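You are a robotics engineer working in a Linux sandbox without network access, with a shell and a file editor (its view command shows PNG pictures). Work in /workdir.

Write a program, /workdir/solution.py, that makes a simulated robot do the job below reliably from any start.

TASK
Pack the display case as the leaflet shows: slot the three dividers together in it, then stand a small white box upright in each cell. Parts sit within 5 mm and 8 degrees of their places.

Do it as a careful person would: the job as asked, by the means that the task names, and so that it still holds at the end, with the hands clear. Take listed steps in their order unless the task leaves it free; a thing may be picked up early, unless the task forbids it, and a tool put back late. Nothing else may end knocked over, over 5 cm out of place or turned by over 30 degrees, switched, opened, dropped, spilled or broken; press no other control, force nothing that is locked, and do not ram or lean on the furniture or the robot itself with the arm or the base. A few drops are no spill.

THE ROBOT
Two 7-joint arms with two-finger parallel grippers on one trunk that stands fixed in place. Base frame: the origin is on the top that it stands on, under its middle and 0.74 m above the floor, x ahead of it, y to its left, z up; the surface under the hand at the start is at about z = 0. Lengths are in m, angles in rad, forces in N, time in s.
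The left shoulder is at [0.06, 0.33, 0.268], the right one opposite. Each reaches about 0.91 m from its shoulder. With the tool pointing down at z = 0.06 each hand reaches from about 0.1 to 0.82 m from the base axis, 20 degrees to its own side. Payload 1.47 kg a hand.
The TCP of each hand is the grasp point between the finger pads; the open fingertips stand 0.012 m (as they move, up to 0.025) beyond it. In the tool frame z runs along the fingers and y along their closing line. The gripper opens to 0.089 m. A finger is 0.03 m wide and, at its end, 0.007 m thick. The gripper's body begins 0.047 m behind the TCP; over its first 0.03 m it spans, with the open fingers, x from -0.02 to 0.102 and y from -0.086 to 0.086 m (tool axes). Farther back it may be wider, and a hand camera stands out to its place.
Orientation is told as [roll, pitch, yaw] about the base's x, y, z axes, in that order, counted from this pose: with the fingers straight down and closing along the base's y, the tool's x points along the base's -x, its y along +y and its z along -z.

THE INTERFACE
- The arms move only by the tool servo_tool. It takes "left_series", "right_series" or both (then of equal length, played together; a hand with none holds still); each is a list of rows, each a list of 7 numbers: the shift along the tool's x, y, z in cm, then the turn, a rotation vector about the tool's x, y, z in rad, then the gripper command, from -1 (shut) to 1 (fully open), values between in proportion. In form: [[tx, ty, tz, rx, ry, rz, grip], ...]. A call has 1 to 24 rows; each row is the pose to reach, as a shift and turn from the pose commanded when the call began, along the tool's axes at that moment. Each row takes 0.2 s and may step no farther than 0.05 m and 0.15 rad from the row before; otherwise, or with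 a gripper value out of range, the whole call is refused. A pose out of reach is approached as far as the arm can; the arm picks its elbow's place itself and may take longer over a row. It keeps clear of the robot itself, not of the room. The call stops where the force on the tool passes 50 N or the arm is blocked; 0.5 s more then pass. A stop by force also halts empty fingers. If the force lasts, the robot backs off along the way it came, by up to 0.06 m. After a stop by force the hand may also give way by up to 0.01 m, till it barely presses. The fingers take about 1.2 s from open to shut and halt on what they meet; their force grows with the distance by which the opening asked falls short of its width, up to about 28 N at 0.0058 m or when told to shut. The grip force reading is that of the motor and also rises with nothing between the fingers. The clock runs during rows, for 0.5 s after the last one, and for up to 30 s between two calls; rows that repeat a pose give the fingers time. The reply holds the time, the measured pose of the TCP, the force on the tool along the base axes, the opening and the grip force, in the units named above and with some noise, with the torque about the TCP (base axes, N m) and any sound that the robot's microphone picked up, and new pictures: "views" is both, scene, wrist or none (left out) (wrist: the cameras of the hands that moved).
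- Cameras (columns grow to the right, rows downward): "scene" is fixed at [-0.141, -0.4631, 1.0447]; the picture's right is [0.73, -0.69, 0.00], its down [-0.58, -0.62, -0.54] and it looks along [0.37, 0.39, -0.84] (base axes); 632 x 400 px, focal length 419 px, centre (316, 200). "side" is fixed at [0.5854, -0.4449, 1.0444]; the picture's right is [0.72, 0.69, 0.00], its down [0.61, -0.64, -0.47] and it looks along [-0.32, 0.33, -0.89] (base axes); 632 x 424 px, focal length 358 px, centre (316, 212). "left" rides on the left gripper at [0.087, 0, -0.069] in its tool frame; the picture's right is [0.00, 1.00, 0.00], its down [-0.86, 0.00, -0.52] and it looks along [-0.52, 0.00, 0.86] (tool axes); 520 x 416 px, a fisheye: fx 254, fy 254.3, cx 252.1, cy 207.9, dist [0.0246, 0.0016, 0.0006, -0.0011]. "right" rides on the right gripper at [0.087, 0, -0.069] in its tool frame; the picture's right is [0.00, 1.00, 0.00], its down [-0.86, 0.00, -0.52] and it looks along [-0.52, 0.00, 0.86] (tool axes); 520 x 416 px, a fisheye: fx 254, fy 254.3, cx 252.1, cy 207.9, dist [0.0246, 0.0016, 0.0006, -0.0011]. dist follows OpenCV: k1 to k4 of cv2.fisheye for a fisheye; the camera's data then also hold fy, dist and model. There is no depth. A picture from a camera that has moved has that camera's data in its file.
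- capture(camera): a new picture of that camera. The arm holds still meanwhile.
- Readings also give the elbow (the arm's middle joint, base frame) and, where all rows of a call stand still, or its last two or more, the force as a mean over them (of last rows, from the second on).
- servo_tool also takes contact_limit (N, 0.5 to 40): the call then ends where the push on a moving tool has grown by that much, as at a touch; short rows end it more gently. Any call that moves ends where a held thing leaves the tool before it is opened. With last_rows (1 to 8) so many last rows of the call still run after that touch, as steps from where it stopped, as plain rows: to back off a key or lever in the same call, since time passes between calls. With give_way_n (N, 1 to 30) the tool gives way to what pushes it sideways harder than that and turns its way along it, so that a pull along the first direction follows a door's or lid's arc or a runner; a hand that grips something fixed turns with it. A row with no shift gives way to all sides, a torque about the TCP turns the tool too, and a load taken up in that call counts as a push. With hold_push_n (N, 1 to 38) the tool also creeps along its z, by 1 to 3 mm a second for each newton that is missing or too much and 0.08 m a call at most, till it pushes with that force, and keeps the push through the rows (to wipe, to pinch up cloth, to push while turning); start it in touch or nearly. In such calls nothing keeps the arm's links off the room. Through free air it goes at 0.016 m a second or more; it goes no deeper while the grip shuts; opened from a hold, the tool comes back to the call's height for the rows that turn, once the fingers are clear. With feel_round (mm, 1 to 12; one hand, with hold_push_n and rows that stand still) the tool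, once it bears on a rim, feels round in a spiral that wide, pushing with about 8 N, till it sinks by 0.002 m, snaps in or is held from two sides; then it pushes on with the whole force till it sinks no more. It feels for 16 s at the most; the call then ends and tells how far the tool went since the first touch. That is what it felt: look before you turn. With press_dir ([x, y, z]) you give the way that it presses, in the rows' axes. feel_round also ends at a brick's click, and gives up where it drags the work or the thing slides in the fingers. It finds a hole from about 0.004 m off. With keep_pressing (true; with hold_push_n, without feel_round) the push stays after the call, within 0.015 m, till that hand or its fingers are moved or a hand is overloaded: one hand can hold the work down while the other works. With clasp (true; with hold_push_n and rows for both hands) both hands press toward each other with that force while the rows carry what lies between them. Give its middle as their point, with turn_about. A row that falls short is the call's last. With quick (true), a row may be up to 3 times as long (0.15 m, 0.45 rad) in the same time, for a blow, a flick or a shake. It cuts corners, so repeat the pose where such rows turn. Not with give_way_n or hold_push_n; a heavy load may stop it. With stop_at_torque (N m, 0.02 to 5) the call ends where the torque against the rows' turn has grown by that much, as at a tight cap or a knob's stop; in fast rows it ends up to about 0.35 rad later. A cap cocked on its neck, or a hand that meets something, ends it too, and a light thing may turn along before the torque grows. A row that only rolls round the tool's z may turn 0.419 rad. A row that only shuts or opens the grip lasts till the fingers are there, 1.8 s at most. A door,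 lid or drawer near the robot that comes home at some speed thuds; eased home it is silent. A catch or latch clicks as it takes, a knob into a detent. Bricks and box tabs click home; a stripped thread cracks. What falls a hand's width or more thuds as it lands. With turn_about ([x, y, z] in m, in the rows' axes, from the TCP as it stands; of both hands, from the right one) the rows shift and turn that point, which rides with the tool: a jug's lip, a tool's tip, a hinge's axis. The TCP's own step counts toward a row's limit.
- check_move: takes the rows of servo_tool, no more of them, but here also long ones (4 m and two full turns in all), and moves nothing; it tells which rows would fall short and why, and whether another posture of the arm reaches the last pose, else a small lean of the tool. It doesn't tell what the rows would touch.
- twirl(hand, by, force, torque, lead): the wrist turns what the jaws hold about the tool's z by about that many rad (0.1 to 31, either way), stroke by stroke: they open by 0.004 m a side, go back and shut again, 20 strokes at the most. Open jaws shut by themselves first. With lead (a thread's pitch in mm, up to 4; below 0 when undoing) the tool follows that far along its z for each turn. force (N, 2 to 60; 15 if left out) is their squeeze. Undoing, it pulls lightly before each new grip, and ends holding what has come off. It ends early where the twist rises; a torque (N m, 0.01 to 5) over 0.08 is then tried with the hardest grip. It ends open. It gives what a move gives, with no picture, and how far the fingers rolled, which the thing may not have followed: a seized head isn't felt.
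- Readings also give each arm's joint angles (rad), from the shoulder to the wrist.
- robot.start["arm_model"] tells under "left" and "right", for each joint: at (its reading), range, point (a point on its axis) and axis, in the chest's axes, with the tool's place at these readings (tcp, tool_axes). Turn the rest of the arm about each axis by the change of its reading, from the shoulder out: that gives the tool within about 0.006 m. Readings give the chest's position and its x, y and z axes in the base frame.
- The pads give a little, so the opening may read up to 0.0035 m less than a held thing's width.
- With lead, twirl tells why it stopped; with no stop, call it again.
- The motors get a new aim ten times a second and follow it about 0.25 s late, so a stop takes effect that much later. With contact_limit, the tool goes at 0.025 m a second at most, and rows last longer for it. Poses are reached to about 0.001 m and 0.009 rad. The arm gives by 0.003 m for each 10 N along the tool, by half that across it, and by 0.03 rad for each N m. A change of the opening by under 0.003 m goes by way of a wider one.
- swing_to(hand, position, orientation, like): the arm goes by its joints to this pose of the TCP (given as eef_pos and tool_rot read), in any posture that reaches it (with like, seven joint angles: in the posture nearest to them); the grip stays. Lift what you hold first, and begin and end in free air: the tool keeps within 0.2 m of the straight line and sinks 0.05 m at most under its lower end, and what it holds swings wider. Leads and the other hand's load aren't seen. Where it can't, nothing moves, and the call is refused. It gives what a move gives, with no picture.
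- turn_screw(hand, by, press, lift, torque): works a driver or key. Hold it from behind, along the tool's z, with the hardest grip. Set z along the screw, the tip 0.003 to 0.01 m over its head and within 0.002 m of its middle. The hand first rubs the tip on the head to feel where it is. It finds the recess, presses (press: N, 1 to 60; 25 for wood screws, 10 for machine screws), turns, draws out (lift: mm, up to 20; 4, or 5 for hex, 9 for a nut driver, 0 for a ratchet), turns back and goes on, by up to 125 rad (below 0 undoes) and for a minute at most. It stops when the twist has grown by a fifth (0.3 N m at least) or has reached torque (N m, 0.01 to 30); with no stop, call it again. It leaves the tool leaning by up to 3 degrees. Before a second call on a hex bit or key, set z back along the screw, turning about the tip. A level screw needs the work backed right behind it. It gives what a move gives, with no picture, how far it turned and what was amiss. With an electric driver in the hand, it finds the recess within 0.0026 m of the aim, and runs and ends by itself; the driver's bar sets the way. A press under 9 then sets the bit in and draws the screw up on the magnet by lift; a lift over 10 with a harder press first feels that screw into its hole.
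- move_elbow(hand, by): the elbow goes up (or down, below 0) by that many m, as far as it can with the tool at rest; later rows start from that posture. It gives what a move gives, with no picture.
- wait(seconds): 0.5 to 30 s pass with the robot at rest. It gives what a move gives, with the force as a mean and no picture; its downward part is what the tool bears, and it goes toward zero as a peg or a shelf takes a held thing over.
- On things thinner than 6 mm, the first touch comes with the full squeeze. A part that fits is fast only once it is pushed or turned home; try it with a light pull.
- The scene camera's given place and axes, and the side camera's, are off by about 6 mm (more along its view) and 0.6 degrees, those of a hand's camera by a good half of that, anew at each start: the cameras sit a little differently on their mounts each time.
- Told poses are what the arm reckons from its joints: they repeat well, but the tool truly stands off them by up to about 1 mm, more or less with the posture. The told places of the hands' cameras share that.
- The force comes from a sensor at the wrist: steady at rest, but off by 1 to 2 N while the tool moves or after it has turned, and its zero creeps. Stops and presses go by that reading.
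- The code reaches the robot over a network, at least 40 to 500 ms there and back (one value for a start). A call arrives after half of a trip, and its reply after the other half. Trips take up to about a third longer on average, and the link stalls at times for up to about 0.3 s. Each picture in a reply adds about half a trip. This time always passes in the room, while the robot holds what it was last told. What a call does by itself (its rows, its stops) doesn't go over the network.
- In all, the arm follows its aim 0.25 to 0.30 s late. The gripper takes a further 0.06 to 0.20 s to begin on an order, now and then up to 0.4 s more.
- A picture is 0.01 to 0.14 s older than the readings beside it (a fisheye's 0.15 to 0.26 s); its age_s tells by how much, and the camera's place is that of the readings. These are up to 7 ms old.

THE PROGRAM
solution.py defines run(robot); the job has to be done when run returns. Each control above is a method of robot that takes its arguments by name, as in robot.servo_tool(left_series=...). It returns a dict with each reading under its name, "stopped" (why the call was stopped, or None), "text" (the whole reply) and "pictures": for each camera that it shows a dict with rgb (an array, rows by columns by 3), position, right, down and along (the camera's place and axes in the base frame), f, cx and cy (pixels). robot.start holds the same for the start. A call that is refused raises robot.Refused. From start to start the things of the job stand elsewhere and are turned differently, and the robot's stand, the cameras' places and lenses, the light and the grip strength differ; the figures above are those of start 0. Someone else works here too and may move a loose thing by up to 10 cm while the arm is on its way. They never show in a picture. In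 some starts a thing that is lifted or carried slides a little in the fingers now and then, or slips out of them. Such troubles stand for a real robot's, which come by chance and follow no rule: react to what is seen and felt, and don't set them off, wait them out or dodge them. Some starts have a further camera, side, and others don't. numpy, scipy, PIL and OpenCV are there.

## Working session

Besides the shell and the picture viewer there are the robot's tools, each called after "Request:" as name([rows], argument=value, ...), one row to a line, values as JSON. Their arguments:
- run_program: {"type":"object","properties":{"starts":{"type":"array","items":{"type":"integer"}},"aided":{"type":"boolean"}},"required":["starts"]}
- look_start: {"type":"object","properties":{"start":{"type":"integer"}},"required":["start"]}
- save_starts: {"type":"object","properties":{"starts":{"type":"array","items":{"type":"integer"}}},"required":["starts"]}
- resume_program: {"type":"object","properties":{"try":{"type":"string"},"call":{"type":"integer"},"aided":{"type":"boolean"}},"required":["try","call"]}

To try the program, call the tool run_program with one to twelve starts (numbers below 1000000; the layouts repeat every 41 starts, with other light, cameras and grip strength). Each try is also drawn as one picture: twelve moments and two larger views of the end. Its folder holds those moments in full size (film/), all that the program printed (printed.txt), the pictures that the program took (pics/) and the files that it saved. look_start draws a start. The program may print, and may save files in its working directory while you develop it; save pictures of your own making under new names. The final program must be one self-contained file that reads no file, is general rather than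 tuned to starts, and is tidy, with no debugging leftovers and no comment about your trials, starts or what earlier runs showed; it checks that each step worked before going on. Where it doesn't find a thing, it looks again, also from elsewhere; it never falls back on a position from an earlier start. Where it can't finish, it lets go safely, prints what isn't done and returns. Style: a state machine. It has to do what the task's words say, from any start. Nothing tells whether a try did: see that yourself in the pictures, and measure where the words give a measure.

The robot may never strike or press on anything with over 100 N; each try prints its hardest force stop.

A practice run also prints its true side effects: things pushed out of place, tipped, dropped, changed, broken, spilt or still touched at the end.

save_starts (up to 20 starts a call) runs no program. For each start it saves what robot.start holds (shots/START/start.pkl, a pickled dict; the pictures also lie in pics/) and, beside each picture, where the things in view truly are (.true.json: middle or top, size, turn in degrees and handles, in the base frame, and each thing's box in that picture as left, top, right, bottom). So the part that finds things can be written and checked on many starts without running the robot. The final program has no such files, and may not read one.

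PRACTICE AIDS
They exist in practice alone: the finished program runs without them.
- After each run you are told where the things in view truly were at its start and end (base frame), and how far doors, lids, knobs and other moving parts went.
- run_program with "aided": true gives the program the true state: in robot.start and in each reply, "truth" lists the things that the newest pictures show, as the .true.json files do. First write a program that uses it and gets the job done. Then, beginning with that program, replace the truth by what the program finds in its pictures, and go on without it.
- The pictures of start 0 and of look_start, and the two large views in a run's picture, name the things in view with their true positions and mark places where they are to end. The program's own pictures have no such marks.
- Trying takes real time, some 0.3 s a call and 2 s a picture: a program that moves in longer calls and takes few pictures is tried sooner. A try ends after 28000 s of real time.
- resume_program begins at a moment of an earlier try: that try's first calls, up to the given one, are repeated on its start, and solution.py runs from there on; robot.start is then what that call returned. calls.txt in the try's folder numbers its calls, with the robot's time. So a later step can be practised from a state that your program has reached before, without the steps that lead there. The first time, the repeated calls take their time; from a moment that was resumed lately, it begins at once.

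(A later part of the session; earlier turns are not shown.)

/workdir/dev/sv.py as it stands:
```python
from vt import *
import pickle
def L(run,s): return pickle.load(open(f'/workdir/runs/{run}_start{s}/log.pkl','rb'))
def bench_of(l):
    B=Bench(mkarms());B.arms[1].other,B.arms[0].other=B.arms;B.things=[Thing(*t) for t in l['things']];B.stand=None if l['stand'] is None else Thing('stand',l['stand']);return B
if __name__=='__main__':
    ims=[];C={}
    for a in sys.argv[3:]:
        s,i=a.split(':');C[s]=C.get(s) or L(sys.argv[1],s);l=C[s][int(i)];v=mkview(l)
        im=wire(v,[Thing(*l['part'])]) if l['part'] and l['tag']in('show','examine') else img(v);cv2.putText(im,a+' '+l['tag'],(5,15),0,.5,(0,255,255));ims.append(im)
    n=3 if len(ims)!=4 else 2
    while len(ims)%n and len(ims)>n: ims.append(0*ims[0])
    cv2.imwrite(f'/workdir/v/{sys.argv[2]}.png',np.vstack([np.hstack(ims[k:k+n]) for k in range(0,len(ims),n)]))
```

Request:
run_program(starts=[124,125,126,127,128,129,130,131,132,133,134,135])

```text
start 124: the program ran to its end; ended at 725 s after 501 calls; force stops 0; side effects: none; picture: runs/035_start124/film.png
truly, at the start (base frame, m): short divider middle [0.246, 0.586, 0.052], turned -103.0 degrees; long divider middle [0.306, 0.573, 0.052], turned -103.0 degrees; long divider middle [0.366, 0.559, 0.052], turned -103.0 degrees; small white box middle [0.162, 0.007, 0.058], turned -18.0 degrees; small white box middle [0.107, -0.162, 0.058], turned 16.0 degrees; small white box middle [0.325, -0.009, 0.058], turned -70.0 degrees; small white box middle [0.319, -0.225, 0.058], turned 82.0 degrees; small white box middle [0.442, 0.128, 0.058], turned -85.0 degrees; small white box middle [0.435, -0.09, 0.058], turned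 -70.0 degrees; leaflet middle [0.605, 0.224, 0.133], turned -92.0 degrees; divider stand middle [0.306, 0.573, 0.015], turned -103.0 degrees; display case middle [0.285, 0.25, 0.04], turned -90.0 degrees
truly, at the end (base frame, m): short divider middle [0.286, 0.25, 0.047], turned 180.0 degrees; long divider middle [0.314, 0.25, 0.047], turned -90.0 degrees; long divider middle [0.257, 0.25, 0.047], turned 90.0 degrees; small white box middle [0.343, 0.311, 0.061], turned -90.0 degrees; small white box middle [0.343, 0.189, 0.061], turned 90.0 degrees; small white box middle [0.285, 0.19, 0.061], turned -90.0 degrees; small white box middle [0.229, 0.19, 0.061], turned 90.0 degrees; small white box middle [0.229, 0.312, 0.061], turned -90.0 degrees; small white box middle [0.284, 0.312, 0.061], turned -90.0 degrees
The case is packed.

start 125: the program ran to its end; ended at 740 s after 489 calls; force stops 0; side effects: none; picture: runs/035_start125/film.png
truly, at the start (base frame, m): short divider middle [0.327, 0.539, 0.052], turned -114.0 degrees; long divider middle [0.383, 0.513, 0.052], turned -114.0 degrees; long divider middle [0.44, 0.488, 0.052], turned -114.0 degrees; small white box middle [0.087, 0.115, 0.058], turned -51.0 degrees; small white box middle [0.226, -0.155, 0.058], turned 176.0 degrees; small white box middle [0.398, 0.031, 0.058], turned 172.0 degrees; small white box middle [0.329, -0.273, 0.058], turned 89.0 degrees; small white box middle [0.563, -0.069, 0.058], turned 172.0 degrees; small white box middle [0.455, -0.221, 0.058], turned 83.0 degrees; divider stand middle [0.383, 0.513, 0.015], turned -114.0 degrees; leaflet middle [0.621, 0.199, 0.133], turned -91.0 degrees; display case middle [0.285, 0.25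, 0.04], turned -90.0 degrees
truly, at the end (base frame, m): short divider middle [0.286, 0.25, 0.047], turned -180.0 degrees; long divider middle [0.314, 0.249, 0.047], turned -90.0 degrees; long divider middle [0.257, 0.25, 0.047], turned 90.0 degrees; small white box middle [0.228, 0.189, 0.061], turned -90.0 degrees; small white box middle [0.286, 0.311, 0.061], turned 90.0 degrees; small white box middle [0.343, 0.31, 0.061], turned 90.0 degrees; small white box middle [0.343, 0.19, 0.061], turned -90.0 degrees; small white box middle [0.227, 0.311, 0.061], turned -90.0 degrees; small white box middle [0.285, 0.19, 0.061], turned -89.0 degrees
The case is packed.

start 126: the program ran to its end; ended at 816 s after 522 calls; force stops 0; side effects: none; picture: runs/035_start126/film.png
truly, at the start (base frame, m): short divider middle [0.133, 0.1, 0.052], turned -115.0 degrees; long divider middle [0.189, 0.074, 0.052], turned -115.0 degrees; long divider middle [0.246, 0.048, 0.052], turned -115.0 degrees; small white box middle [0.121, -0.182, 0.058], turned -60.0 degrees; small white box middle [0.178, -0.677, 0.058], turned 110.0 degrees; small white box middle [0.211, -0.465, 0.058], turned -76.0 degrees; small white box middle [0.318, -0.644, 0.058], turned -103.0 degrees; small white box middle [0.52, -0.532, 0.058], turned 4.0 degrees; small white box middle [0.52, -0.69, 0.058], turned 89.0 degrees; leaflet middle [0.548, -0.246, 0.133], turned -78.0 degrees; display case middle [0.285, -0.25, 0.04], turned -90.0 degrees; divider stand middle [0.189, 0.074, 0.015], turned -115.0 degrees
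truly, at the end (base frame, m): short divider middle [0.285, -0.249, 0.047], turned -180.0 degrees; long divider middle [0.313, -0.249, 0.047], turned -90.0 degrees; long divider middle [0.256, -0.249, 0.047], turned -90.0 degrees; small white box middle [0.228, -0.189, 0.061], turned -90.0 degrees; small white box middle [0.286, -0.189, 0.061], turned -90.0 degrees; small white box middle [0.285, -0.311, 0.061], turned -90.0 degrees; small white box middle [0.228, -0.31, 0.061], turned 90.0 degrees; small white box middle [0.342, -0.31, 0.061], turned 90.0 degrees; small white box middle [0.342, -0.189, 0.061], turned -90.0 degrees
Setback: the box is not in the fingers, which stand 0 mm apart
The case is packed.

start 127: the program ran to its end; ended at 747 s after 503 calls; force stops 0; side effects: none; picture: runs/035_start127/film.png
truly, at the start (base frame, m): short divider middle [0.333, 0.411, 0.052], turned -75.0 degrees; long divider middle [0.393, 0.427, 0.052], turned -75.0 degrees; long divider middle [0.452, 0.443, 0.052], turned -75.0 degrees; small white box middle [0.127, -0.002, 0.058], turned 62.0 degrees; small white box middle [0.082, -0.193, 0.058], turned 35.0 degrees; small white box middle [0.469, 0.124, 0.058], turned 112.0 degrees; small white box middle [0.251, -0.135, 0.058], turned 136.0 degrees; small white box middle [0.472, -0.119, 0.058], turned 163.0 degrees; small white box middle [0.372, -0.273, 0.058], turned 93.0 degrees; divider stand middle [0.393, 0.427, 0.015], turned -75.0 degrees; leaflet middle [0.629, 0.157, 0.133], turned -89.0 degrees; display case middle [0.285, 0.15, 0.04], turned -90.0 degrees; masking tape middle [0.62, 0.72, 0.013], turned -90.0 degrees; marker pen middle [0.62, -0.42, 0.009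], turned -25.0 degrees
truly, at the end (base frame, m): short divider middle [0.286, 0.151, 0.047], turned 0.0 degrees; long divider middle [0.314, 0.151, 0.047], turned -90.0 degrees; long divider middle [0.257, 0.151, 0.047], turned -90.0 degrees; small white box middle [0.342, 0.213, 0.061], turned 90.0 degrees; small white box middle [0.286, 0.092, 0.061], turned -91.0 degrees; small white box middle [0.228, 0.09, 0.061], turned 90.0 degrees; small white box middle [0.286, 0.21, 0.061], turned -90.0 degrees; small white box middle [0.229, 0.211, 0.061], turned -90.0 degrees; small white box middle [0.342, 0.089, 0.061], turned -90.0 degrees
The case is packed.

start 128: the program ran to its end; ended at 803 s after 476 calls; force stops 0; side effects: none; picture: runs/035_start128/film.png
truly, at the start (base frame, m): short divider middle [0.186, 0.147, 0.052], turned -112.0 degrees; long divider middle [0.244, 0.124, 0.052], turned -112.0 degrees; long divider middle [0.301, 0.101, 0.052], turned -112.0 degrees; small white box middle [0.177, -0.437, 0.058], turned -172.0 degrees; small white box middle [0.111, -0.753, 0.058], turned -154.0 degrees; small white box middle [0.483, -0.748, 0.058], turned -76.0 degrees; small white box middle [0.396, -0.577, 0.058], turned -38.0 degrees; small white box middle [0.454, -0.264, 0.058], turned 29.0 degrees; small white box middle [0.215, -0.543, 0.058], turned 31.0 degrees; leaflet middle [0.629, -0.2, 0.133], turned -90.0 degrees; divider stand middle [0.244, 0.124, 0.015], turned -112.0 degrees; display case middle [0.285, -0.25, 0.04], turned -90.0 degrees
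truly, at the end (base frame, m): short divider middle [0.285, -0.25, 0.047], turned 180.0 degrees; long divider middle [0.314, -0.25, 0.047], turned -90.0 degrees; long divider middle [0.257, -0.25, 0.047], turned -90.0 degrees; small white box middle [0.229, -0.312, 0.061], turned -90.0 degrees; small white box middle [0.342, -0.311, 0.061], turned -90.0 degrees; small white box middle [0.286, -0.311, 0.061], turned -90.0 degrees; small white box middle [0.342, -0.189, 0.061], turned 90.0 degrees; small white box middle [0.283, -0.188, 0.061], turned 90.0 degrees; small white box middle [0.228, -0.188, 0.061], turned -90.0 degrees
The case is packed.

start 129: the program ran to its end; ended at 839 s after 559 calls; force stops 0; side effects: none; picture: runs/035_start129/film.png
truly, at the start (base frame, m): short divider middle [0.19, 0.313, 0.052], turned -85.0 degrees; long divider middle [0.252, 0.318, 0.052], turned -85.0 degrees; long divider middle [0.314, 0.323, 0.052], turned -85.0 degrees; small white box middle [0.095, -0.203, 0.058], turned 167.0 degrees; small white box middle [0.227, -0.455, 0.058], turned 94.0 degrees; small white box middle [0.213, -0.275, 0.058], turned -93.0 degrees; small white box middle [0.393, -0.444, 0.058], turned 97.0 degrees; small white box middle [0.448, -0.156, 0.058], turned 34.0 degrees; small white box middle [0.379, -0.295, 0.058], turned -78.0 degrees; leaflet middle [0.619, -0.03, 0.133], turned -90.0 degrees; display case middle [0.285, -0.05, 0.04], turned -90.0 degrees; divider stand middle [0.252, 0.318, 0.015], turned -85.0 degrees
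truly, at the end (base frame, m): short divider middle [0.286, -0.05, 0.047], turned 0.0 degrees; long divider middle [0.257, -0.05, 0.047], turned -90.0 degrees; long divider middle [0.314, -0.05, 0.047], turned -90.0 degrees; small white box middle [0.285, -0.11, 0.061], turned -89.0 degrees; small white box middle [0.228, -0.11, 0.061], turned -90.0 degrees; small white box middle [0.285, 0.013, 0.061], turned -90.0 degrees; small white box middle [0.227, 0.012, 0.061], turned -90.0 degrees; small white box middle [0.342, -0.109, 0.061], turned 90.0 degrees; small white box middle [0.341, 0.011, 0.061], turned 90.0 degrees
Setback: the box has slid in the fingers
The case is packed.

start 130: the program ran to its end; ended at 1247 s after 770 calls; force stops 0; side effects: none; picture: runs/035_start130/film.png
truly, at the start (base frame, m): short divider middle [0.121, 0.025, 0.052], turned -82.0 degrees; long divider middle [0.183, 0.034, 0.052], turned -82.0 degrees; long divider middle [0.244, 0.043, 0.052], turned -82.0 degrees; small white box middle [0.133, -0.47, 0.058], turned 157.0 degrees; small white box middle [0.124, -0.635, 0.058], turned 176.0 degrees; small white box middle [0.31, -0.548, 0.058], turned 172.0 degrees; small white box middle [0.505, -0.548, 0.058], turned 56.0 degrees; small white box middle [0.451, -0.379, 0.058], turned 82.0 degrees; small white box middle [0.37, -0.643, 0.058], turned 169.0 degrees; divider stand middle [0.183, 0.034, 0.015], turned -82.0 degrees; display case middle [0.285, -0.25, 0.04], turned -90.0 degrees; leaflet middle [0.629, -0.232, 0.133], turned -88.0 degrees
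truly, at the end (base frame, m): short divider middle [0.284, -0.25, 0.047], turned 0.0 degrees; long divider middle [0.313, -0.251, 0.047], turned -90.0 degrees; long divider middle [0.255, -0.251, 0.047], turned -90.0 degrees; small white box middle [0.228, -0.311, 0.061], turned -90.0 degrees; small white box middle [0.228, -0.188, 0.061], turned -90.0 degrees; small white box middle [0.285, -0.189, 0.061], turned -90.0 degrees; small white box middle [0.342, -0.188, 0.061], turned -90.0 degrees; small white box middle [0.341, -0.311, 0.061], turned 90.0 degrees; small white box middle [0.285, -0.311, 0.061], turned 90.0 degrees
Setback: the short divider is not in the fingers, which stand 0 mm apart
Setback: the short divider does not go in
The case is packed.

start 131: the program ran to its end; ended at 798 s after 494 calls; force stops 0; side effects: none; picture: runs/035_start131/film.png
truly, at the start (base frame, m): short divider middle [0.273, 0.572, 0.052], turned -88.0 degrees; long divider middle [0.335, 0.574, 0.052], turned -88.0 degrees; long divider middle [0.397, 0.576, 0.052], turned -88.0 degrees; small white box middle [0.444, 0.197, 0.058], turned 100.0 degrees; small white box middle [0.16, -0.197, 0.058], turned 41.0 degrees; small white box middle [0.333, 0.011, 0.058], turned -95.0 degrees; small white box middle [0.162, -0.018, 0.058], turned -121.0 degrees; small white box middle [0.437, 0.068, 0.058], turned 178.0 degrees; small white box middle [0.624, -0.121, 0.058], turned 8.0 degrees; display case middle [0.285, 0.25, 0.04], turned -90.0 degrees; leaflet middle [0.623, 0.237, 0.133], turned -88.0 degrees; divider stand middle [0.335, 0.574, 0.015], turned -88.0 degrees
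truly, at the end (base frame, m): short divider middle [0.285, 0.25, 0.047], turned 180.0 degrees; long divider middle [0.314, 0.249, 0.047], turned -90.0 degrees; long divider middle [0.257, 0.25, 0.047], turned 90.0 degrees; small white box middle [0.343, 0.311, 0.061], turned 90.0 degrees; small white box middle [0.228, 0.311, 0.061], turned -90.0 degrees; small white box middle [0.285, 0.31, 0.061], turned 90.0 degrees; small white box middle [0.343, 0.19, 0.061], turned -90.0 degrees; small white box middle [0.229, 0.191, 0.061], turned -90.0 degrees; small white box middle [0.285, 0.19, 0.061], turned 90.0 degrees
The case is packed.

start 132: the program ran to its end; ended at 731 s after 486 calls; force stops 0; side effects: none; picture: runs/035_start132/film.png
truly, at the start (base frame, m): short divider middle [0.369, 0.492, 0.052], turned -77.0 degrees; long divider middle [0.43, 0.506, 0.052], turned -77.0 degrees; long divider middle [0.49, 0.521, 0.052], turned -77.0 degrees; small white box middle [0.135, -0.07, 0.058], turned 162.0 degrees; small white box middle [0.075, -0.192, 0.058], turned -89.0 degrees; small white box middle [0.282, -0.104, 0.058], turned -96.0 degrees; small white box middle [0.213, -0.278, 0.058], turned 91.0 degrees; small white box middle [0.429, -0.096, 0.058], turned 9.0 degrees; small white box middle [0.47, -0.244, 0.058], turned 70.0 degrees; leaflet middle [0.607, 0.17, 0.133], turned -91.0 degrees; display case middle [0.285, 0.15, 0.04], turned -90.0 degrees; divider stand middle [0.43, 0.506, 0.015], turned -77.0 degrees
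truly, at the end (base frame, m): short divider middle [0.285, 0.151, 0.047], turned 0.0 degrees; long divider middle [0.313, 0.151, 0.047], turned -90.0 degrees; long divider middle [0.256, 0.151, 0.047], turned -90.0 degrees; small white box middle [0.228, 0.212, 0.061], turned -90.0 degrees; small white box middle [0.285, 0.089, 0.061], turned -91.0 degrees; small white box middle [0.229, 0.09, 0.061], turned -90.0 degrees; small white box middle [0.285, 0.212, 0.061], turned -90.0 degrees; small white box middle [0.341, 0.212, 0.061], turned 90.0 degrees; small white box middle [0.343, 0.09, 0.061], turned 90.0 degrees
The case is packed.

start 133: the program ran to its end; ended at 827 s after 483 calls; force stops 0; side effects: none; picture: runs/035_start133/film.png
truly, at the start (base frame, m): short divider middle [0.32, 0.506, 0.052], turned -119.0 degrees; long divider middle [0.374, 0.476, 0.052], turned -119.0 degrees; long divider middle [0.428, 0.445, 0.052], turned -119.0 degrees; small white box middle [0.475, -0.106, 0.058], turned -25.0 degrees; small white box middle [0.279, -0.058, 0.058], turned -141.0 degrees; small white box middle [0.466, 0.087, 0.058], turned -97.0 degrees; small white box middle [0.307, -0.294, 0.058], turned -13.0 degrees; small white box middle [0.067, -0.153, 0.058], turned 78.0 degrees; small white box middle [0.489, -0.293, 0.058], turned 119.0 degrees; display case middle [0.285, 0.15, 0.04], turned -90.0 degrees; leaflet middle [0.616, 0.19, 0.133], turned -88.0 degrees; divider stand middle [0.374, 0.476, 0.015], turned -119.0 degrees
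truly, at the end (base frame, m): short divider middle [0.286, 0.151, 0.047], turned -180.0 degrees; long divider middle [0.314, 0.151, 0.047], turned 90.0 degrees; long divider middle [0.257, 0.151, 0.047], turned 90.0 degrees; small white box middle [0.342, 0.09, 0.061], turned 90.0 degrees; small white box middle [0.23, 0.211, 0.061], turned -90.0 degrees; small white box middle [0.342, 0.212, 0.061], turned -90.0 degrees; small white box middle [0.285, 0.212, 0.061], turned 89.0 degrees; small white box middle [0.286, 0.09, 0.061], turned 90.0 degrees; small white box middle [0.228, 0.089, 0.061], turned -90.0 degrees
The case is packed.

start 134: the program ran to its end; ended at 1702 s after 812 calls; force stops 0; side effects: none; picture: runs/035_start134/film.png
truly, at the start (base frame, m): short divider middle [0.34, 0.589, 0.052], turned -80.0 degrees; long divider middle [0.401, 0.6, 0.052], turned -80.0 degrees; long divider middle [0.462, 0.611, 0.052], turned -80.0 degrees; small white box middle [0.246, -0.014, 0.058], turned -98.0 degrees; small white box middle [0.137, -0.031, 0.058], turned 106.0 degrees; small white box middle [0.344, -0.014, 0.058], turned -101.0 degrees; small white box middle [0.52, -0.009, 0.058], turned -76.0 degrees; small white box middle [0.099, -0.173, 0.058], turned 29.0 degrees; small white box middle [0.467, -0.214, 0.058], turned -152.0 degrees; divider stand middle [0.401, 0.6, 0.015], turned -80.0 degrees; leaflet middle [0.627, 0.288, 0.133], turned -87.0 degrees; display case middle [0.285, 0.25, 0.04], turned -90.0 degrees
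truly, at the end (base frame, m): short divider middle [0.287, 0.25, 0.047], turned 180.0 degrees; long divider middle [0.315, 0.25, 0.047], turned -90.0 degrees; long divider middle [0.258, 0.25, 0.047], turned -90.0 degrees; small white box middle [0.229, 0.312, 0.061], turned -90.0 degrees; small white box middle [0.228, 0.191, 0.061], turned 90.0 degrees; small white box middle [0.344, 0.312, 0.061], turned -90.0 degrees; small white box middle [0.285, 0.19, 0.061], turned 91.0 degrees; small white box middle [0.285, 0.312, 0.061], turned -90.0 degrees; small white box middle [0.342, 0.191, 0.061], turned -90.0 degrees
Setback: the box is not in the fingers, which stand 0 mm apart
Setback: the box is not in the fingers, which stand 0 mm apart
Setback: the box is not in the fingers, which stand 0 mm apart
The case is packed.

start 135: the program ran to its end; ended at 800 s after 504 calls; force stops 0; side effects: none; picture: runs/035_start135/film.png
truly, at the start (base frame, m): short divider middle [0.171, 0.501, 0.052], turned -58.0 degrees; long divider middle [0.223, 0.534, 0.052], turned -58.0 degrees; long divider middle [0.276, 0.567, 0.052], turned -58.0 degrees; small white box middle [0.194, -0.015, 0.058], turned -122.0 degrees; small white box middle [0.057, -0.19, 0.058], turned 99.0 degrees; small white box middle [0.441, 0.128, 0.058], turned -118.0 degrees; small white box middle [0.312, -0.271, 0.058], turned -75.0 degrees; small white box middle [0.449, -0.04, 0.058], turned 165.0 degrees; small white box middle [0.448, -0.184, 0.058], turned -88.0 degrees; display case middle [0.285, 0.25, 0.04], turned -90.0 degrees; leaflet middle [0.612, 0.281, 0.133], turned -91.0 degrees; divider stand middle [0.223, 0.534, 0.015], turned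 -58.0 degrees
truly, at the end (base frame, m): short divider middle [0.285, 0.251, 0.047], turned 180.0 degrees; long divider middle [0.313, 0.251, 0.047], turned -90.0 degrees; long divider middle [0.257, 0.252, 0.047], turned -90.0 degrees; small white box middle [0.284, 0.313, 0.061], turned 90.0 degrees; small white box middle [0.284, 0.188, 0.061], turned 90.0 degrees; small white box middle [0.343, 0.312, 0.061], turned -90.0 degrees; small white box middle [0.227, 0.19, 0.061], turned 90.0 degrees; small white box middle [0.227, 0.313, 0.061], turned 90.0 degrees; small white box middle [0.342, 0.19, 0.061], turned 90.0 degrees
The case is packed.
```

View /workdir/runs/035_start130/film.png

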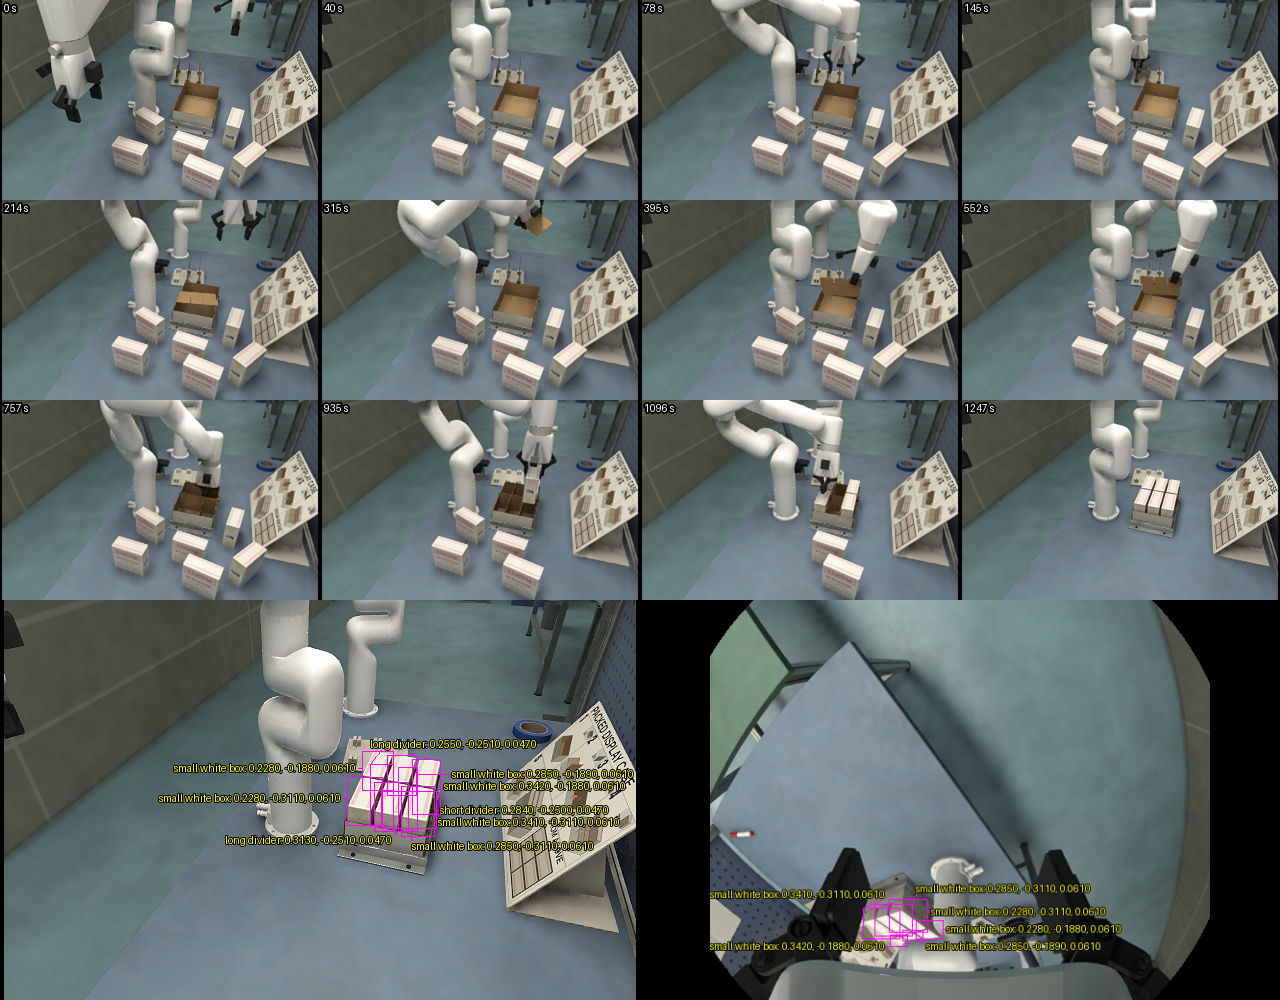

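```bash
cd /workdir/dev; cat spy.py; sed -n 1,140p ../runs/035_start130/out.txt | cut -c1-170
```

```text
# ---- development only
import pickle,time,traceback
np.set_printoptions(precision=1,suppress=True,linewidth=220)
LOG=[];OUT=[];CUR={'tag':'','t0':time.time(),'limit':3300};_print=print
class Done(Exception): pass
def say(*a): OUT.append(' '.join(str(x) for x in a))
def print(*a): say('>>>',*a);_print(*a)
def _things(T):
    out=[]
    for t in T or []:
        k={'display case':'case','small white box':'box'}.get(t['name'],t['name'])
        if k in SIZES: out.append(Thing(k,upright(t['centre'],np.radians(t['yaw']))));out[-1].tilt=t['tilt']
    return out
class Spy:
    def __init__(s,r): s.r=r;s.start=r.start;s.Refused=r.Refused
    def __getattr__(s,n):
        def call(**k):
            try: r=getattr(s.r,n)(**k)
            except s.Refused as e: say('   refused',n,str(e)[:150]);raise
            if r.get('truth'): CUR['truth']=r['truth']
            if n=='check_move':
                if 'short' in r['text'] and not OUT[-1].startswith('   check'): say('   check:',r['text'][:30],r['text'].partition('(')[2][:90])
            elif n=='capture':
                J=CUR['job'];a=[a for a in J.arms if a.name==k['camera']][0];p=dict(r['pictures'][a.name]);p['png']=cv2.imencode('.png',p.pop('rgb'))[1]
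                LOG.append(dict(tag=CUR['tag'],name=a.name,pic=p,truth=r.get('truth'),mount=a.camera_mount,cal=a.camera_error,things=[(t.kind,t.pose,t.packed,t.astray) for t in J.bench.things if t is not J.part],stand=J.bench.stand and J.bench.stand.pose,part=J.part and (J.part.kind,J.part.pose),grasp=J.arm.hold and J.arm.hold.grasp,rd={k:v for k,v in a.readings.items() if k not in('pictures','truth','text','arm_model')}))
            else:
                h=k.get('hand') or('left' if 'left_series' in k else 'right')
                if r.get('stopped') and CUR['tag'] not in('press',) and not(CUR['tag']=='insert' and 'contact' in r['stopped'][:80] and 0): say('   stop',CUR['tag'],r['stopped'][11:60],np.array(r[h+'_eef_pos'])*1e3,'F',r[h+'_force'])
            if r.get('heard'): say('   HEARD',r['heard'])
            return r
        return call
_update=Hold.update
def _u(s,v):
    a=_update(s,v);sl=np.r_[s.slide[:3]*1e3,np.degrees(s.slide[3:])]
    if a<.75 or np.abs(sl-getattr(s,'last',0)).max()>1.2: say(f'   hold #{len(LOG)-1} {a:.2f}',sl)
    s.last=sl;return a
Hold.update=_u
_learn=Aiming.learn
def _l(s,aim,sh): say('   miss',aim*1e3,round(sh*1e3,1));_learn(s,aim,sh)
Aiming.learn=_l
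def _near(kind,p):
    c=[t for l in LOG[-2:] for t in _things(l['truth']) if t.kind==kind]
    return min(c,key=lambda t:np.linalg.norm(t.middle-p)) if c else None
def _err(kind,P):
    t=_near(kind,P[:3,3]);return t and np.r_[(P[:3,3]-t.middle)*1e3,np.degrees(tilt_of(P))-t.tilt]
_refine=Finder.polish
_rn=Job.remeasure_neighbours
def rn(J,v):
    CUR['mute']=1;old={t:t.pose for t in J.bench.things+[J.bench.stand] if t};r=_rn(J,v);CUR['mute']=0
    if r: say('   PUSHED',[(t.kind,(P[:3,3]*1e3).round(),(t.middle*1e3).round() if t in J.bench.things+[J.bench.stand] else 'gone') for t,P in old.items() if t.pose is not P or t not in J.bench.things+[J.bench.stand]])
    return r
Job.remeasure_neighbours=rn
def _r(s,poses):
    P,r=_refine(s,poses);CUR.get('mute') or say(f'   found {s.kind} {r:.2f}',(P[:3,3]*1e3).round(),'tilt',round(np.degrees(tilt_of(P))),'err',_err(s.kind,P));return P,r
Finder.polish=_r
_correct=Hold.correct
def _c(s,P):
    g=s.grasp;_correct(s,P);d=inverse(g)@s.grasp;say('   corrected',d[:3,3]*1e3,np.degrees(rotvec_of(d)),'err',_err(s.part.kind,CUR['job'].arm.pose@inverse(s.grasp)))
Hold.correct=_c
_st=Job.stroke
def st(J,a,s,e):
    f=_st(J,a,s,e);d=unit((s-e)[:3,3]);say('   F',round(f@d,1),round(f[2],1));return f
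Job.stroke=st
QUIET='raise_hands survey find_case take_stock approach grip lift bring align insert release judge find_fallen'.split()
def _wrap(name):
    f=getattr(Job,name)
    def g(J):
        if time.time()-CUR['t0']>CUR['limit']: raise Done('TIME')
        CUR['tag']=name;r=f(J);a=J.arm;pre=f"{a.readings['clock']:.0f} #{len(LOG)-1} {name}"
        if name=='calibrate_cameras': say(pre,*[np.r_[b.camera_error[:3]*1e3,np.degrees(b.camera_error[3:6])*10,b.camera_error[6]*1e3] for b in J.arms],J.bench.case.middle*1e3,round(np.degrees(yaw_of(J.bench.case.pose)),2))
        elif name=='find_parts': say(pre,J.missing,[(t.kind[:2],*(t.middle[:2]*1e3).round().astype(int).tolist()) for t in J.bench.things if not t.packed])
        elif name=='choose':
            if r==J.approach: t=J.transfer;say(pre,J.place.name,t.arm.name,f'cost {t.cost:.1f} lean {np.arcsin(t.grasp[2,0]):.1f} off {t.grasp[0,3]*1e3:.0f}',t.part.middle[:2]*1e3,'' if t.packs else 'RELAY')
        elif name=='regrasp' and r==J.bring: t=J.transfer;say(pre,f'cost {t.cost:.1f} slant {slant_of(t.goal@t.grasp):.2f} tilt {tilt_of(t.goal):.1f}',t.goal[:2,3]*1e3)
        elif name=='press': say('  ',pre,'misses',J.misses)
        elif name=='rescue':
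            w=J.remedy;say(pre,CUR['names'][r.__func__],f'{w.arm.name} first {w.first} cost {w.cost:.1f} slant {slant_of(J.part.pose@w.reach):.1f} at {w.grasp[:3,3]*1e3} suits {suits_packing(J.part,w.grasp)}' if isinstance(w,Seizure) else (w.arm.name,round(np.degrees(yaw_of(w.hinge))),round(float(w.risen),2),'alone' if w.grasp is None else 'two') if isinstance(w,Tipping) else '')
        elif name not in QUIET: say(pre,a.name,'->',CUR['names'].get(getattr(r,'__func__',0)))
        return r
    setattr(Job,name,g);CUR.setdefault('names',{})[g]=name
for _n in QUIET+'calibrate_cameras find_parts choose set_down press inspect revisit recover search examine rescue seize lift_out catch push_upright tip_up drag regrasp show hand_over level lay_aside remeasure_case finish'.split():
    if hasattr(Job,_n): _wrap(_n)
def run(robot):
    say('begin')
    try:
        CUR['job']=J=Job(Spy(robot));J.run()
    except Done as e: say('DONE',e)
    except Exception: say(traceback.format_exc()[-900:]);raise
    finally:
        say('real s',round(time.time()-CUR['t0']),'cpu',round(time.process_time()));pickle.dump(LOG,open('log.pkl','wb'));open('out.txt','w').write('\n'.join(OUT)+'\n')
begin
99 #15 calibrate_cameras [ 0.5 -3.8 -3.2 -1.1 -0.  -4.6 -1.6] [  2.1   0.4 -10.    0.4   1.8   0.8   1.3] [ 285.3 -249.7   40. ] -89.9
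99 #15 find_parts [] [('ca', 285, -250), ('le', 597, -235), ('sh', 122, 23), ('lo', 183, 32), ('lo', 244, 41), ('bo', 505, -550), ('bo', 452, -379), ('bo', 132, -471), ('
99 #15 choose the short divider left cost 0.0 lean 0.0 off 0 [121.6  23.3] 
>>> Setback: the short divider is not in the fingers, which stand 0 mm apart
   stop recover row 1 (left hand): the held thing left the tool;  [-185.4 -706.4  419.8] F [0.8, 0.7, -0.9]
164 #20 recover left -> search
194 #23 search left -> find_fallen
   found short divider 0.49 [ 283. -257.   83.] tilt 89 err None
   found short divider 0.49 [ 283. -255.   86.] tilt 90 err None
   found short divider 0.49 [ 285. -256.   82.] tilt 90 err None
237 #27 examine right -> judge
237 #27 rescue seize right first 1 cost 2.6 slant 0.1 at [0. 9. 0.] suits False
283 #27 seize right -> lift_out
289 #27 lift_out right -> regrasp
289 #27 regrasp right -> show
   found short divider 0.31 [328. -30. 300.] tilt 90 err None
   corrected [ 1.8 -0.8 -0.7] [0.3 0.3 0.3] err None
303 #29 show right -> hand_over
334 #29 hand_over left -> show
   found short divider 0.57 [331.  30. 299.] tilt 11 err None
   corrected [-0.3 -0.  -1.2] [-0.  -0.3  0. ] err None
357 #31 show left -> level
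369 #32 level left -> bring
   hold #33 0.62 [ 3.2 -1.  -8.  -0.2  1.1]
   hold #34 0.60 [ 3.2 -1.  -8.  -0.2  1.1]
   stop insert row 8 (left hand): the force on the tool changed  [ 346.3 -251.1  135.1] F [0.1, 1.2, 1.3]
   hold #35 0.60 [ 3.2 -1.  -8.  -0.2  1.1]
   miss [0. 0.] 38.0
   stop insert row 7 (left hand): the force on the tool changed  [ 349.  -251.1  135.3] F [-0.2, 1.1, 1.3]
   hold #36 0.60 [ 3.2 -1.  -8.  -0.2  1.1]
   miss [-2.5  0. ] 38.1
   stop insert row 7 (left hand): the force on the tool changed  [ 343.9 -251.7  134.6] F [0.0, 1.3, 1.0]
   hold #37 0.56 [ 3.2 -1.  -8.  -0.2  1.1]
   miss [2.5 0. ] 37.2
   stop insert row 7 (left hand): the force on the tool changed  [ 351.  -251.5  135.5] F [0.0, 0.7, 1.1]
   hold #38 0.60 [ 3.2 -1.  -8.  -0.2  1.1]
   miss [-5.  0.] 38.6
   stop insert row 8 (left hand): the force on the tool changed  [ 341.2 -251.2  134.1] F [-0.2, 0.6, 1.1]
   hold #39 0.57 [ 3.2 -1.  -8.  -0.2  1.1]
   miss [5. 0.] 37.0
   stop insert row 7 (left hand): the force on the tool changed  [ 353.7 -251.2  136.1] F [-0.2, 0.3, 1.1]
   hold #40 0.59 [ 3.2 -1.  -8.  -0.2  1.1]
   miss [-7.5  0. ] 38.9
   stop insert row 8 (left hand): the force on the tool changed  [ 338.1 -251.   133.7] F [-0.2, 0.6, 1.5]
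   hold #41 0.57 [ 3.2 -1.  -8.  -0.2  1.1]
   miss [7.5 0. ] 36.5
   stop insert row 7 (left hand): the force on the tool changed  [ 346.1 -251.   134.9] F [0.0, 0.5, 0.8]
   hold #42 0.60 [ 3.2 -1.  -8.  -0.2  1.1]
   miss [0. 0.] 37.8
>>> Setback: the short divider does not go in
557 #42 recover left -> remeasure_case
589 #47 remeasure_case left -> regrasp
589 #47 regrasp left -> show
   found short divider 0.62 [323.  27. 294.] tilt 23 err None
   corrected [-4.5  1.5  4.7] [ 0.3 12.1 -1.1] err None
611 #49 show left -> hand_over
635 #49 hand_over right -> show
   found short divider 0.57 [329. -30. 298.] tilt 24 err None
   corrected [ 1.7  0.  -0.6] [ 0.  -0.5 -0. ] err None
650 #51 show right -> level
663 #52 level right -> bring
   stop insert row 18 (right hand): the force on the tool change [ 346.  -250.9   89.8] F [-0.1, -0.1, 0.8]
   702 #55 press misses 0
702 #55 choose the far long divider right cost 0.0 lean 0.0 off -30 [183.   32.1] 
   hold #60 0.85 [ 1.1 -0.  -2.7  3.3 -0. ]
   stop insert row 19 (right hand): the force on the tool change [ 314.1 -219.7   88.4] F [-0.1, 0.4, 0.6]
   771 #62 press misses 0
771 #62 choose the near long divider right cost 0.2 lean 0.0 off -30 [244.3  40.8] 
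   stop insert row 19 (right hand): the force on the tool change [ 256.5 -220.    85.1] F [-0.3, -0.1, 0.6]
   832 #69 press misses 0
832 #69 choose the far left box right cost 0.0 lean 0.0 off 0 [ 505.5 -549.8] 
   hold #74 0.81 [-0.2 -0.  -6.6  0.   0. ]
   stop insert row 19 (right hand): the force on the tool change [ 342.2 -188.3  125. ] F [-0.3, 0.4, 0.3]
   905 #75 press misses 0
905 #75 choose the far right box right cost 0.0 lean 0.0 off 0 [ 451.6 -378.9] 
   stop insert row 19 (right hand): the force on the tool change [ 341.1 -311.6  119.4] F [-0.2, -0.3, 0.4]
   972 #81 press misses 0
972 #81 choose the near left box right cost 0.1 lean 0.0 off 0 [ 123.6 -635.5] 
   stop insert row 19 (right hand): the force on the tool change [ 228.2 -189.4  119.1] F [0.1, -0.1, 0.9]
   1033 #87 press misses 0
1033 #87 choose the near right box right cost 1.2 lean -0.4 off 5 [ 131.9 -471.3] 
   stop insert row 19 (right hand): the force on the tool change [ 228.  -306.   122.5] F [-0.1, 0.0, 0.5]
   1101 #93 press misses 0
1101 #93 choose the middle left box right cost 0.0 lean 0.0 off 0 [ 307.9 -548.3] 
   1164 #99 press misses 0
1164 #99 choose the middle right box right cost 0.0 lean 0.0 off 0 [ 369.5 -643.8] 
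   1224 #105 press misses 0
1238 #107 inspect right -> finish
>>> The case is packed.
1247 #107 finish right -> None
real s 1425 cpu 134
```

```bash
cd /workdir/dev; grep -n "^class Hold" -A100 p4_vision.py; grep -h "hold #" ../runs/03[45]_start*/out.txt | awk '{print $3}' | sort | uniq -c | tr '\n' ' '; python sv.py 035 h130 130:32 130:33 130:35 130:48
```

```text
431:class Hold:
432-    """A part in the fingers, watched for sliding by comparing its pattern with the picture of the grip."""
433-
434-    def __init__(self, part, grasp):
435-        self.part, self.grasp, self.width = part, grasp, width_in(part, grasp)
436-
437-    def possible_poses(self):
438-        """Poses in the tool frame to which the part may have slid between the pads."""
439-        slides = lattice(np.arange(-3, 4) * 0.005, [0], np.arange(-2, 6) * 0.005, [0], np.arange(-20, 21) * 0.06, [0])
440-        return frames(slides[:, :3], slides[:, 3:]) @ inverse(self.grasp)
441-
442-    def correct(self, pose):
443-        """Takes over a measured pose in the tool frame, as far as the pads leave the part free."""
444-        if self.width == CARD:
445-            pose = turned_about(pose[:3, 3], np.cross(pose[:3, 1], (0, np.sign(pose[1, 1]), 0))) @ pose
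446-            pose = shifted(pose, (0, -pose[1, 3], 0))
447-        self.grasp = inverse(pose)
448-
449-    def watch(self, view):
450-        """Takes note of the pattern of the part, which is upright and pinched at its top."""
451-        part = self.part
452-        part.pose = view.tool @ inverse(self.grasp)
453-        measure(part, view, 0.004, [], (0.002, 0.002, 0.0002))
454-        self.grasp = self.first_grasp = inverse(part.pose) @ view.tool
455-        x, _, z = part.half
456-        near = np.sign(self.grasp[0, 0])
457-        held_at = near * self.grasp[0, 3]
458-        if part.kind == "box":
459-            top = np.arange(held_at - 0.03, x - BOX_ROUNDING, 0.001)
460-            path = np.r_[lattice(top, [z]), lattice([x], np.arange(z - 0.01, -z + 0.015, -0.003))]
461-            across, self.stride, self.blur = np.linspace(-0.0215, 0.0215, 24), 0.003, 1.8
462-        else:
463-            path = lattice(np.arange(max(-x, held_at - 0.07), x + 0.009, 0.001), [z])
464-            across, self.stride, self.blur = (-0.001, 0, 0.001), 0.0015, 0.8
465-        self.points = np.array([[(near * along, side, height) for side in across] for along, height in path])
466-        self.shown = ((np.abs(path[:, 0] - held_at + 0.003) > 0.022) | (part.kind == "box"))[:, None, None]
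467-        self.slide = np.zeros(5)
468-        self.pattern = self.patterns(view.blurred(self.blur), [self.slide])[0]
469-
470-    def slid(self, slide):
471-        """The part's pose in the tool frame after a shift (x, y, z) and a turn (y, z) round the pinch."""
472-        return inverse(self.first_grasp) @ frame(slide[:3]) @ turned_about(self.first_grasp[:3, 3], (0, *slide[3:]))
473-
474-    def patterns(self, view, slides):
475-        """For each slide the fine detail, free of shadows, that the view shows where the part would be."""
476-        points = np.array([carry(view.tool @ self.slid(slide), self.points.reshape(-1, 3)) for slide in slides])
477-        colours = view.sample(points)[0].reshape(-1, *self.points.shape) + 8
478-        detail = np.log(colours.sum(axis=-1, keepdims=True))
479-        detail -= ndimage.gaussian_filter1d(detail, 3, axis=1)
480-        if self.part.kind == "box":
481-            detail = np.concatenate([detail, 2 * pinkness(colours)[..., None]], axis=-1)
482-            detail -= detail.mean(axis=2, keepdims=True)
483-            detail -= 0.7 * ndimage.gaussian_filter1d(detail, 5, axis=1)
484-        return unit((np.tanh(detail / 0.3) * self.shown).reshape(len(slides), -1))
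485-
486-    def polish(self, view, slide, scale):
487-        """Gauss-Newton steps from `slide`; gives the agreement and the slide that they end with."""
488-        for share in (0.5, 0.5, 0.3, 0.3, 0.2, 0.2, 0.1, 0.1, 0.1, 0.1):
489-            probes = np.diag(scale * share)
490-            slopes = (self.patterns(view, slide + probes) - self.patterns(view, slide - probes)).T / 2
491-            step = np.linalg.lstsq(slopes, self.pattern - self.patterns(view, [slide])[0], rcond=None)[0] @ probes
492-            trials = np.clip(slide + np.outer((0, 0.5, 1, 2, 4), step), *SLIDE_LIMITS)
493-            agreements = self.patterns(view, trials) @ self.pattern
494-            slide = trials[agreements.argmax()]
495-        return agreements.max(), slide
496-
497-    def update(self, view):
498-        """Finds how the part now sits in the fingers; gives how well its pattern agrees with that (up to 1)."""
499-        view = view.blurred(self.blur)
500-        unmoved = self.patterns(view, [self.slide])[0] @ self.pattern
501-        if unmoved > 0.85:
502-            return unmoved
503-        scale = self.stride * np.array([1, 0.6, 1, 20, 15])
504-        slides = lattice(*[np.arange(np.ceil(low / s), high // s + 1) * s for low, high, s in zip(*SLIDE_LIMITS, scale)])
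505-        scores = np.concatenate([self.patterns(view, chunk) @ self.pattern
506-                                 for chunk in np.array_split(slides, 1 + len(slides) // 200)])
507-        results = [(unmoved, self.slide), self.polish(view, self.slide, scale)]
508-        for _ in range(6):
509-            slide = slides[scores.argmax()]
510-            scores[np.all(np.abs(slides - slide) < 2.5 * scale, axis=1)] = -1
511-            results.append(self.polish(view, slide, scale))
512-
513-        def doubt(result):
514-            """A slide is believed only if it explains the picture much better; parts slide down, not along."""
515-            along, _, _, pitch, _ = change = result[1] - self.slide
516-            return np.log(1.02 - result[0]) + 0.45 * change.any() + (along / 0.006) ** 2 + (pitch / 0.2) ** 2
517-
518-        agreement, self.slide = min(results, key=doubt)
519-        self.grasp = inverse(self.slid(self.slide))
520-        return agreement
      1 0.23       1 0.33       1 0.43       1 0.51       1 0.56       3 0.57       1 0.59       5 0.60       1 0.61       1 0.62       2 0.63       1 0.64       1 0.65       1 0.66       3 0.67       2 0.70       1 0.71       1 0.72       4 0.73       5 0.74       1 0.75       1 0.78       1 0.81       1 0.82       1 0.84       2 0.85       3 0.86       1 0.87       1 0.88       3 0.90       3 0.91       6 0.92       2 0.93       5 0.94       3 0.95       1 0.96       1 0.98 
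```

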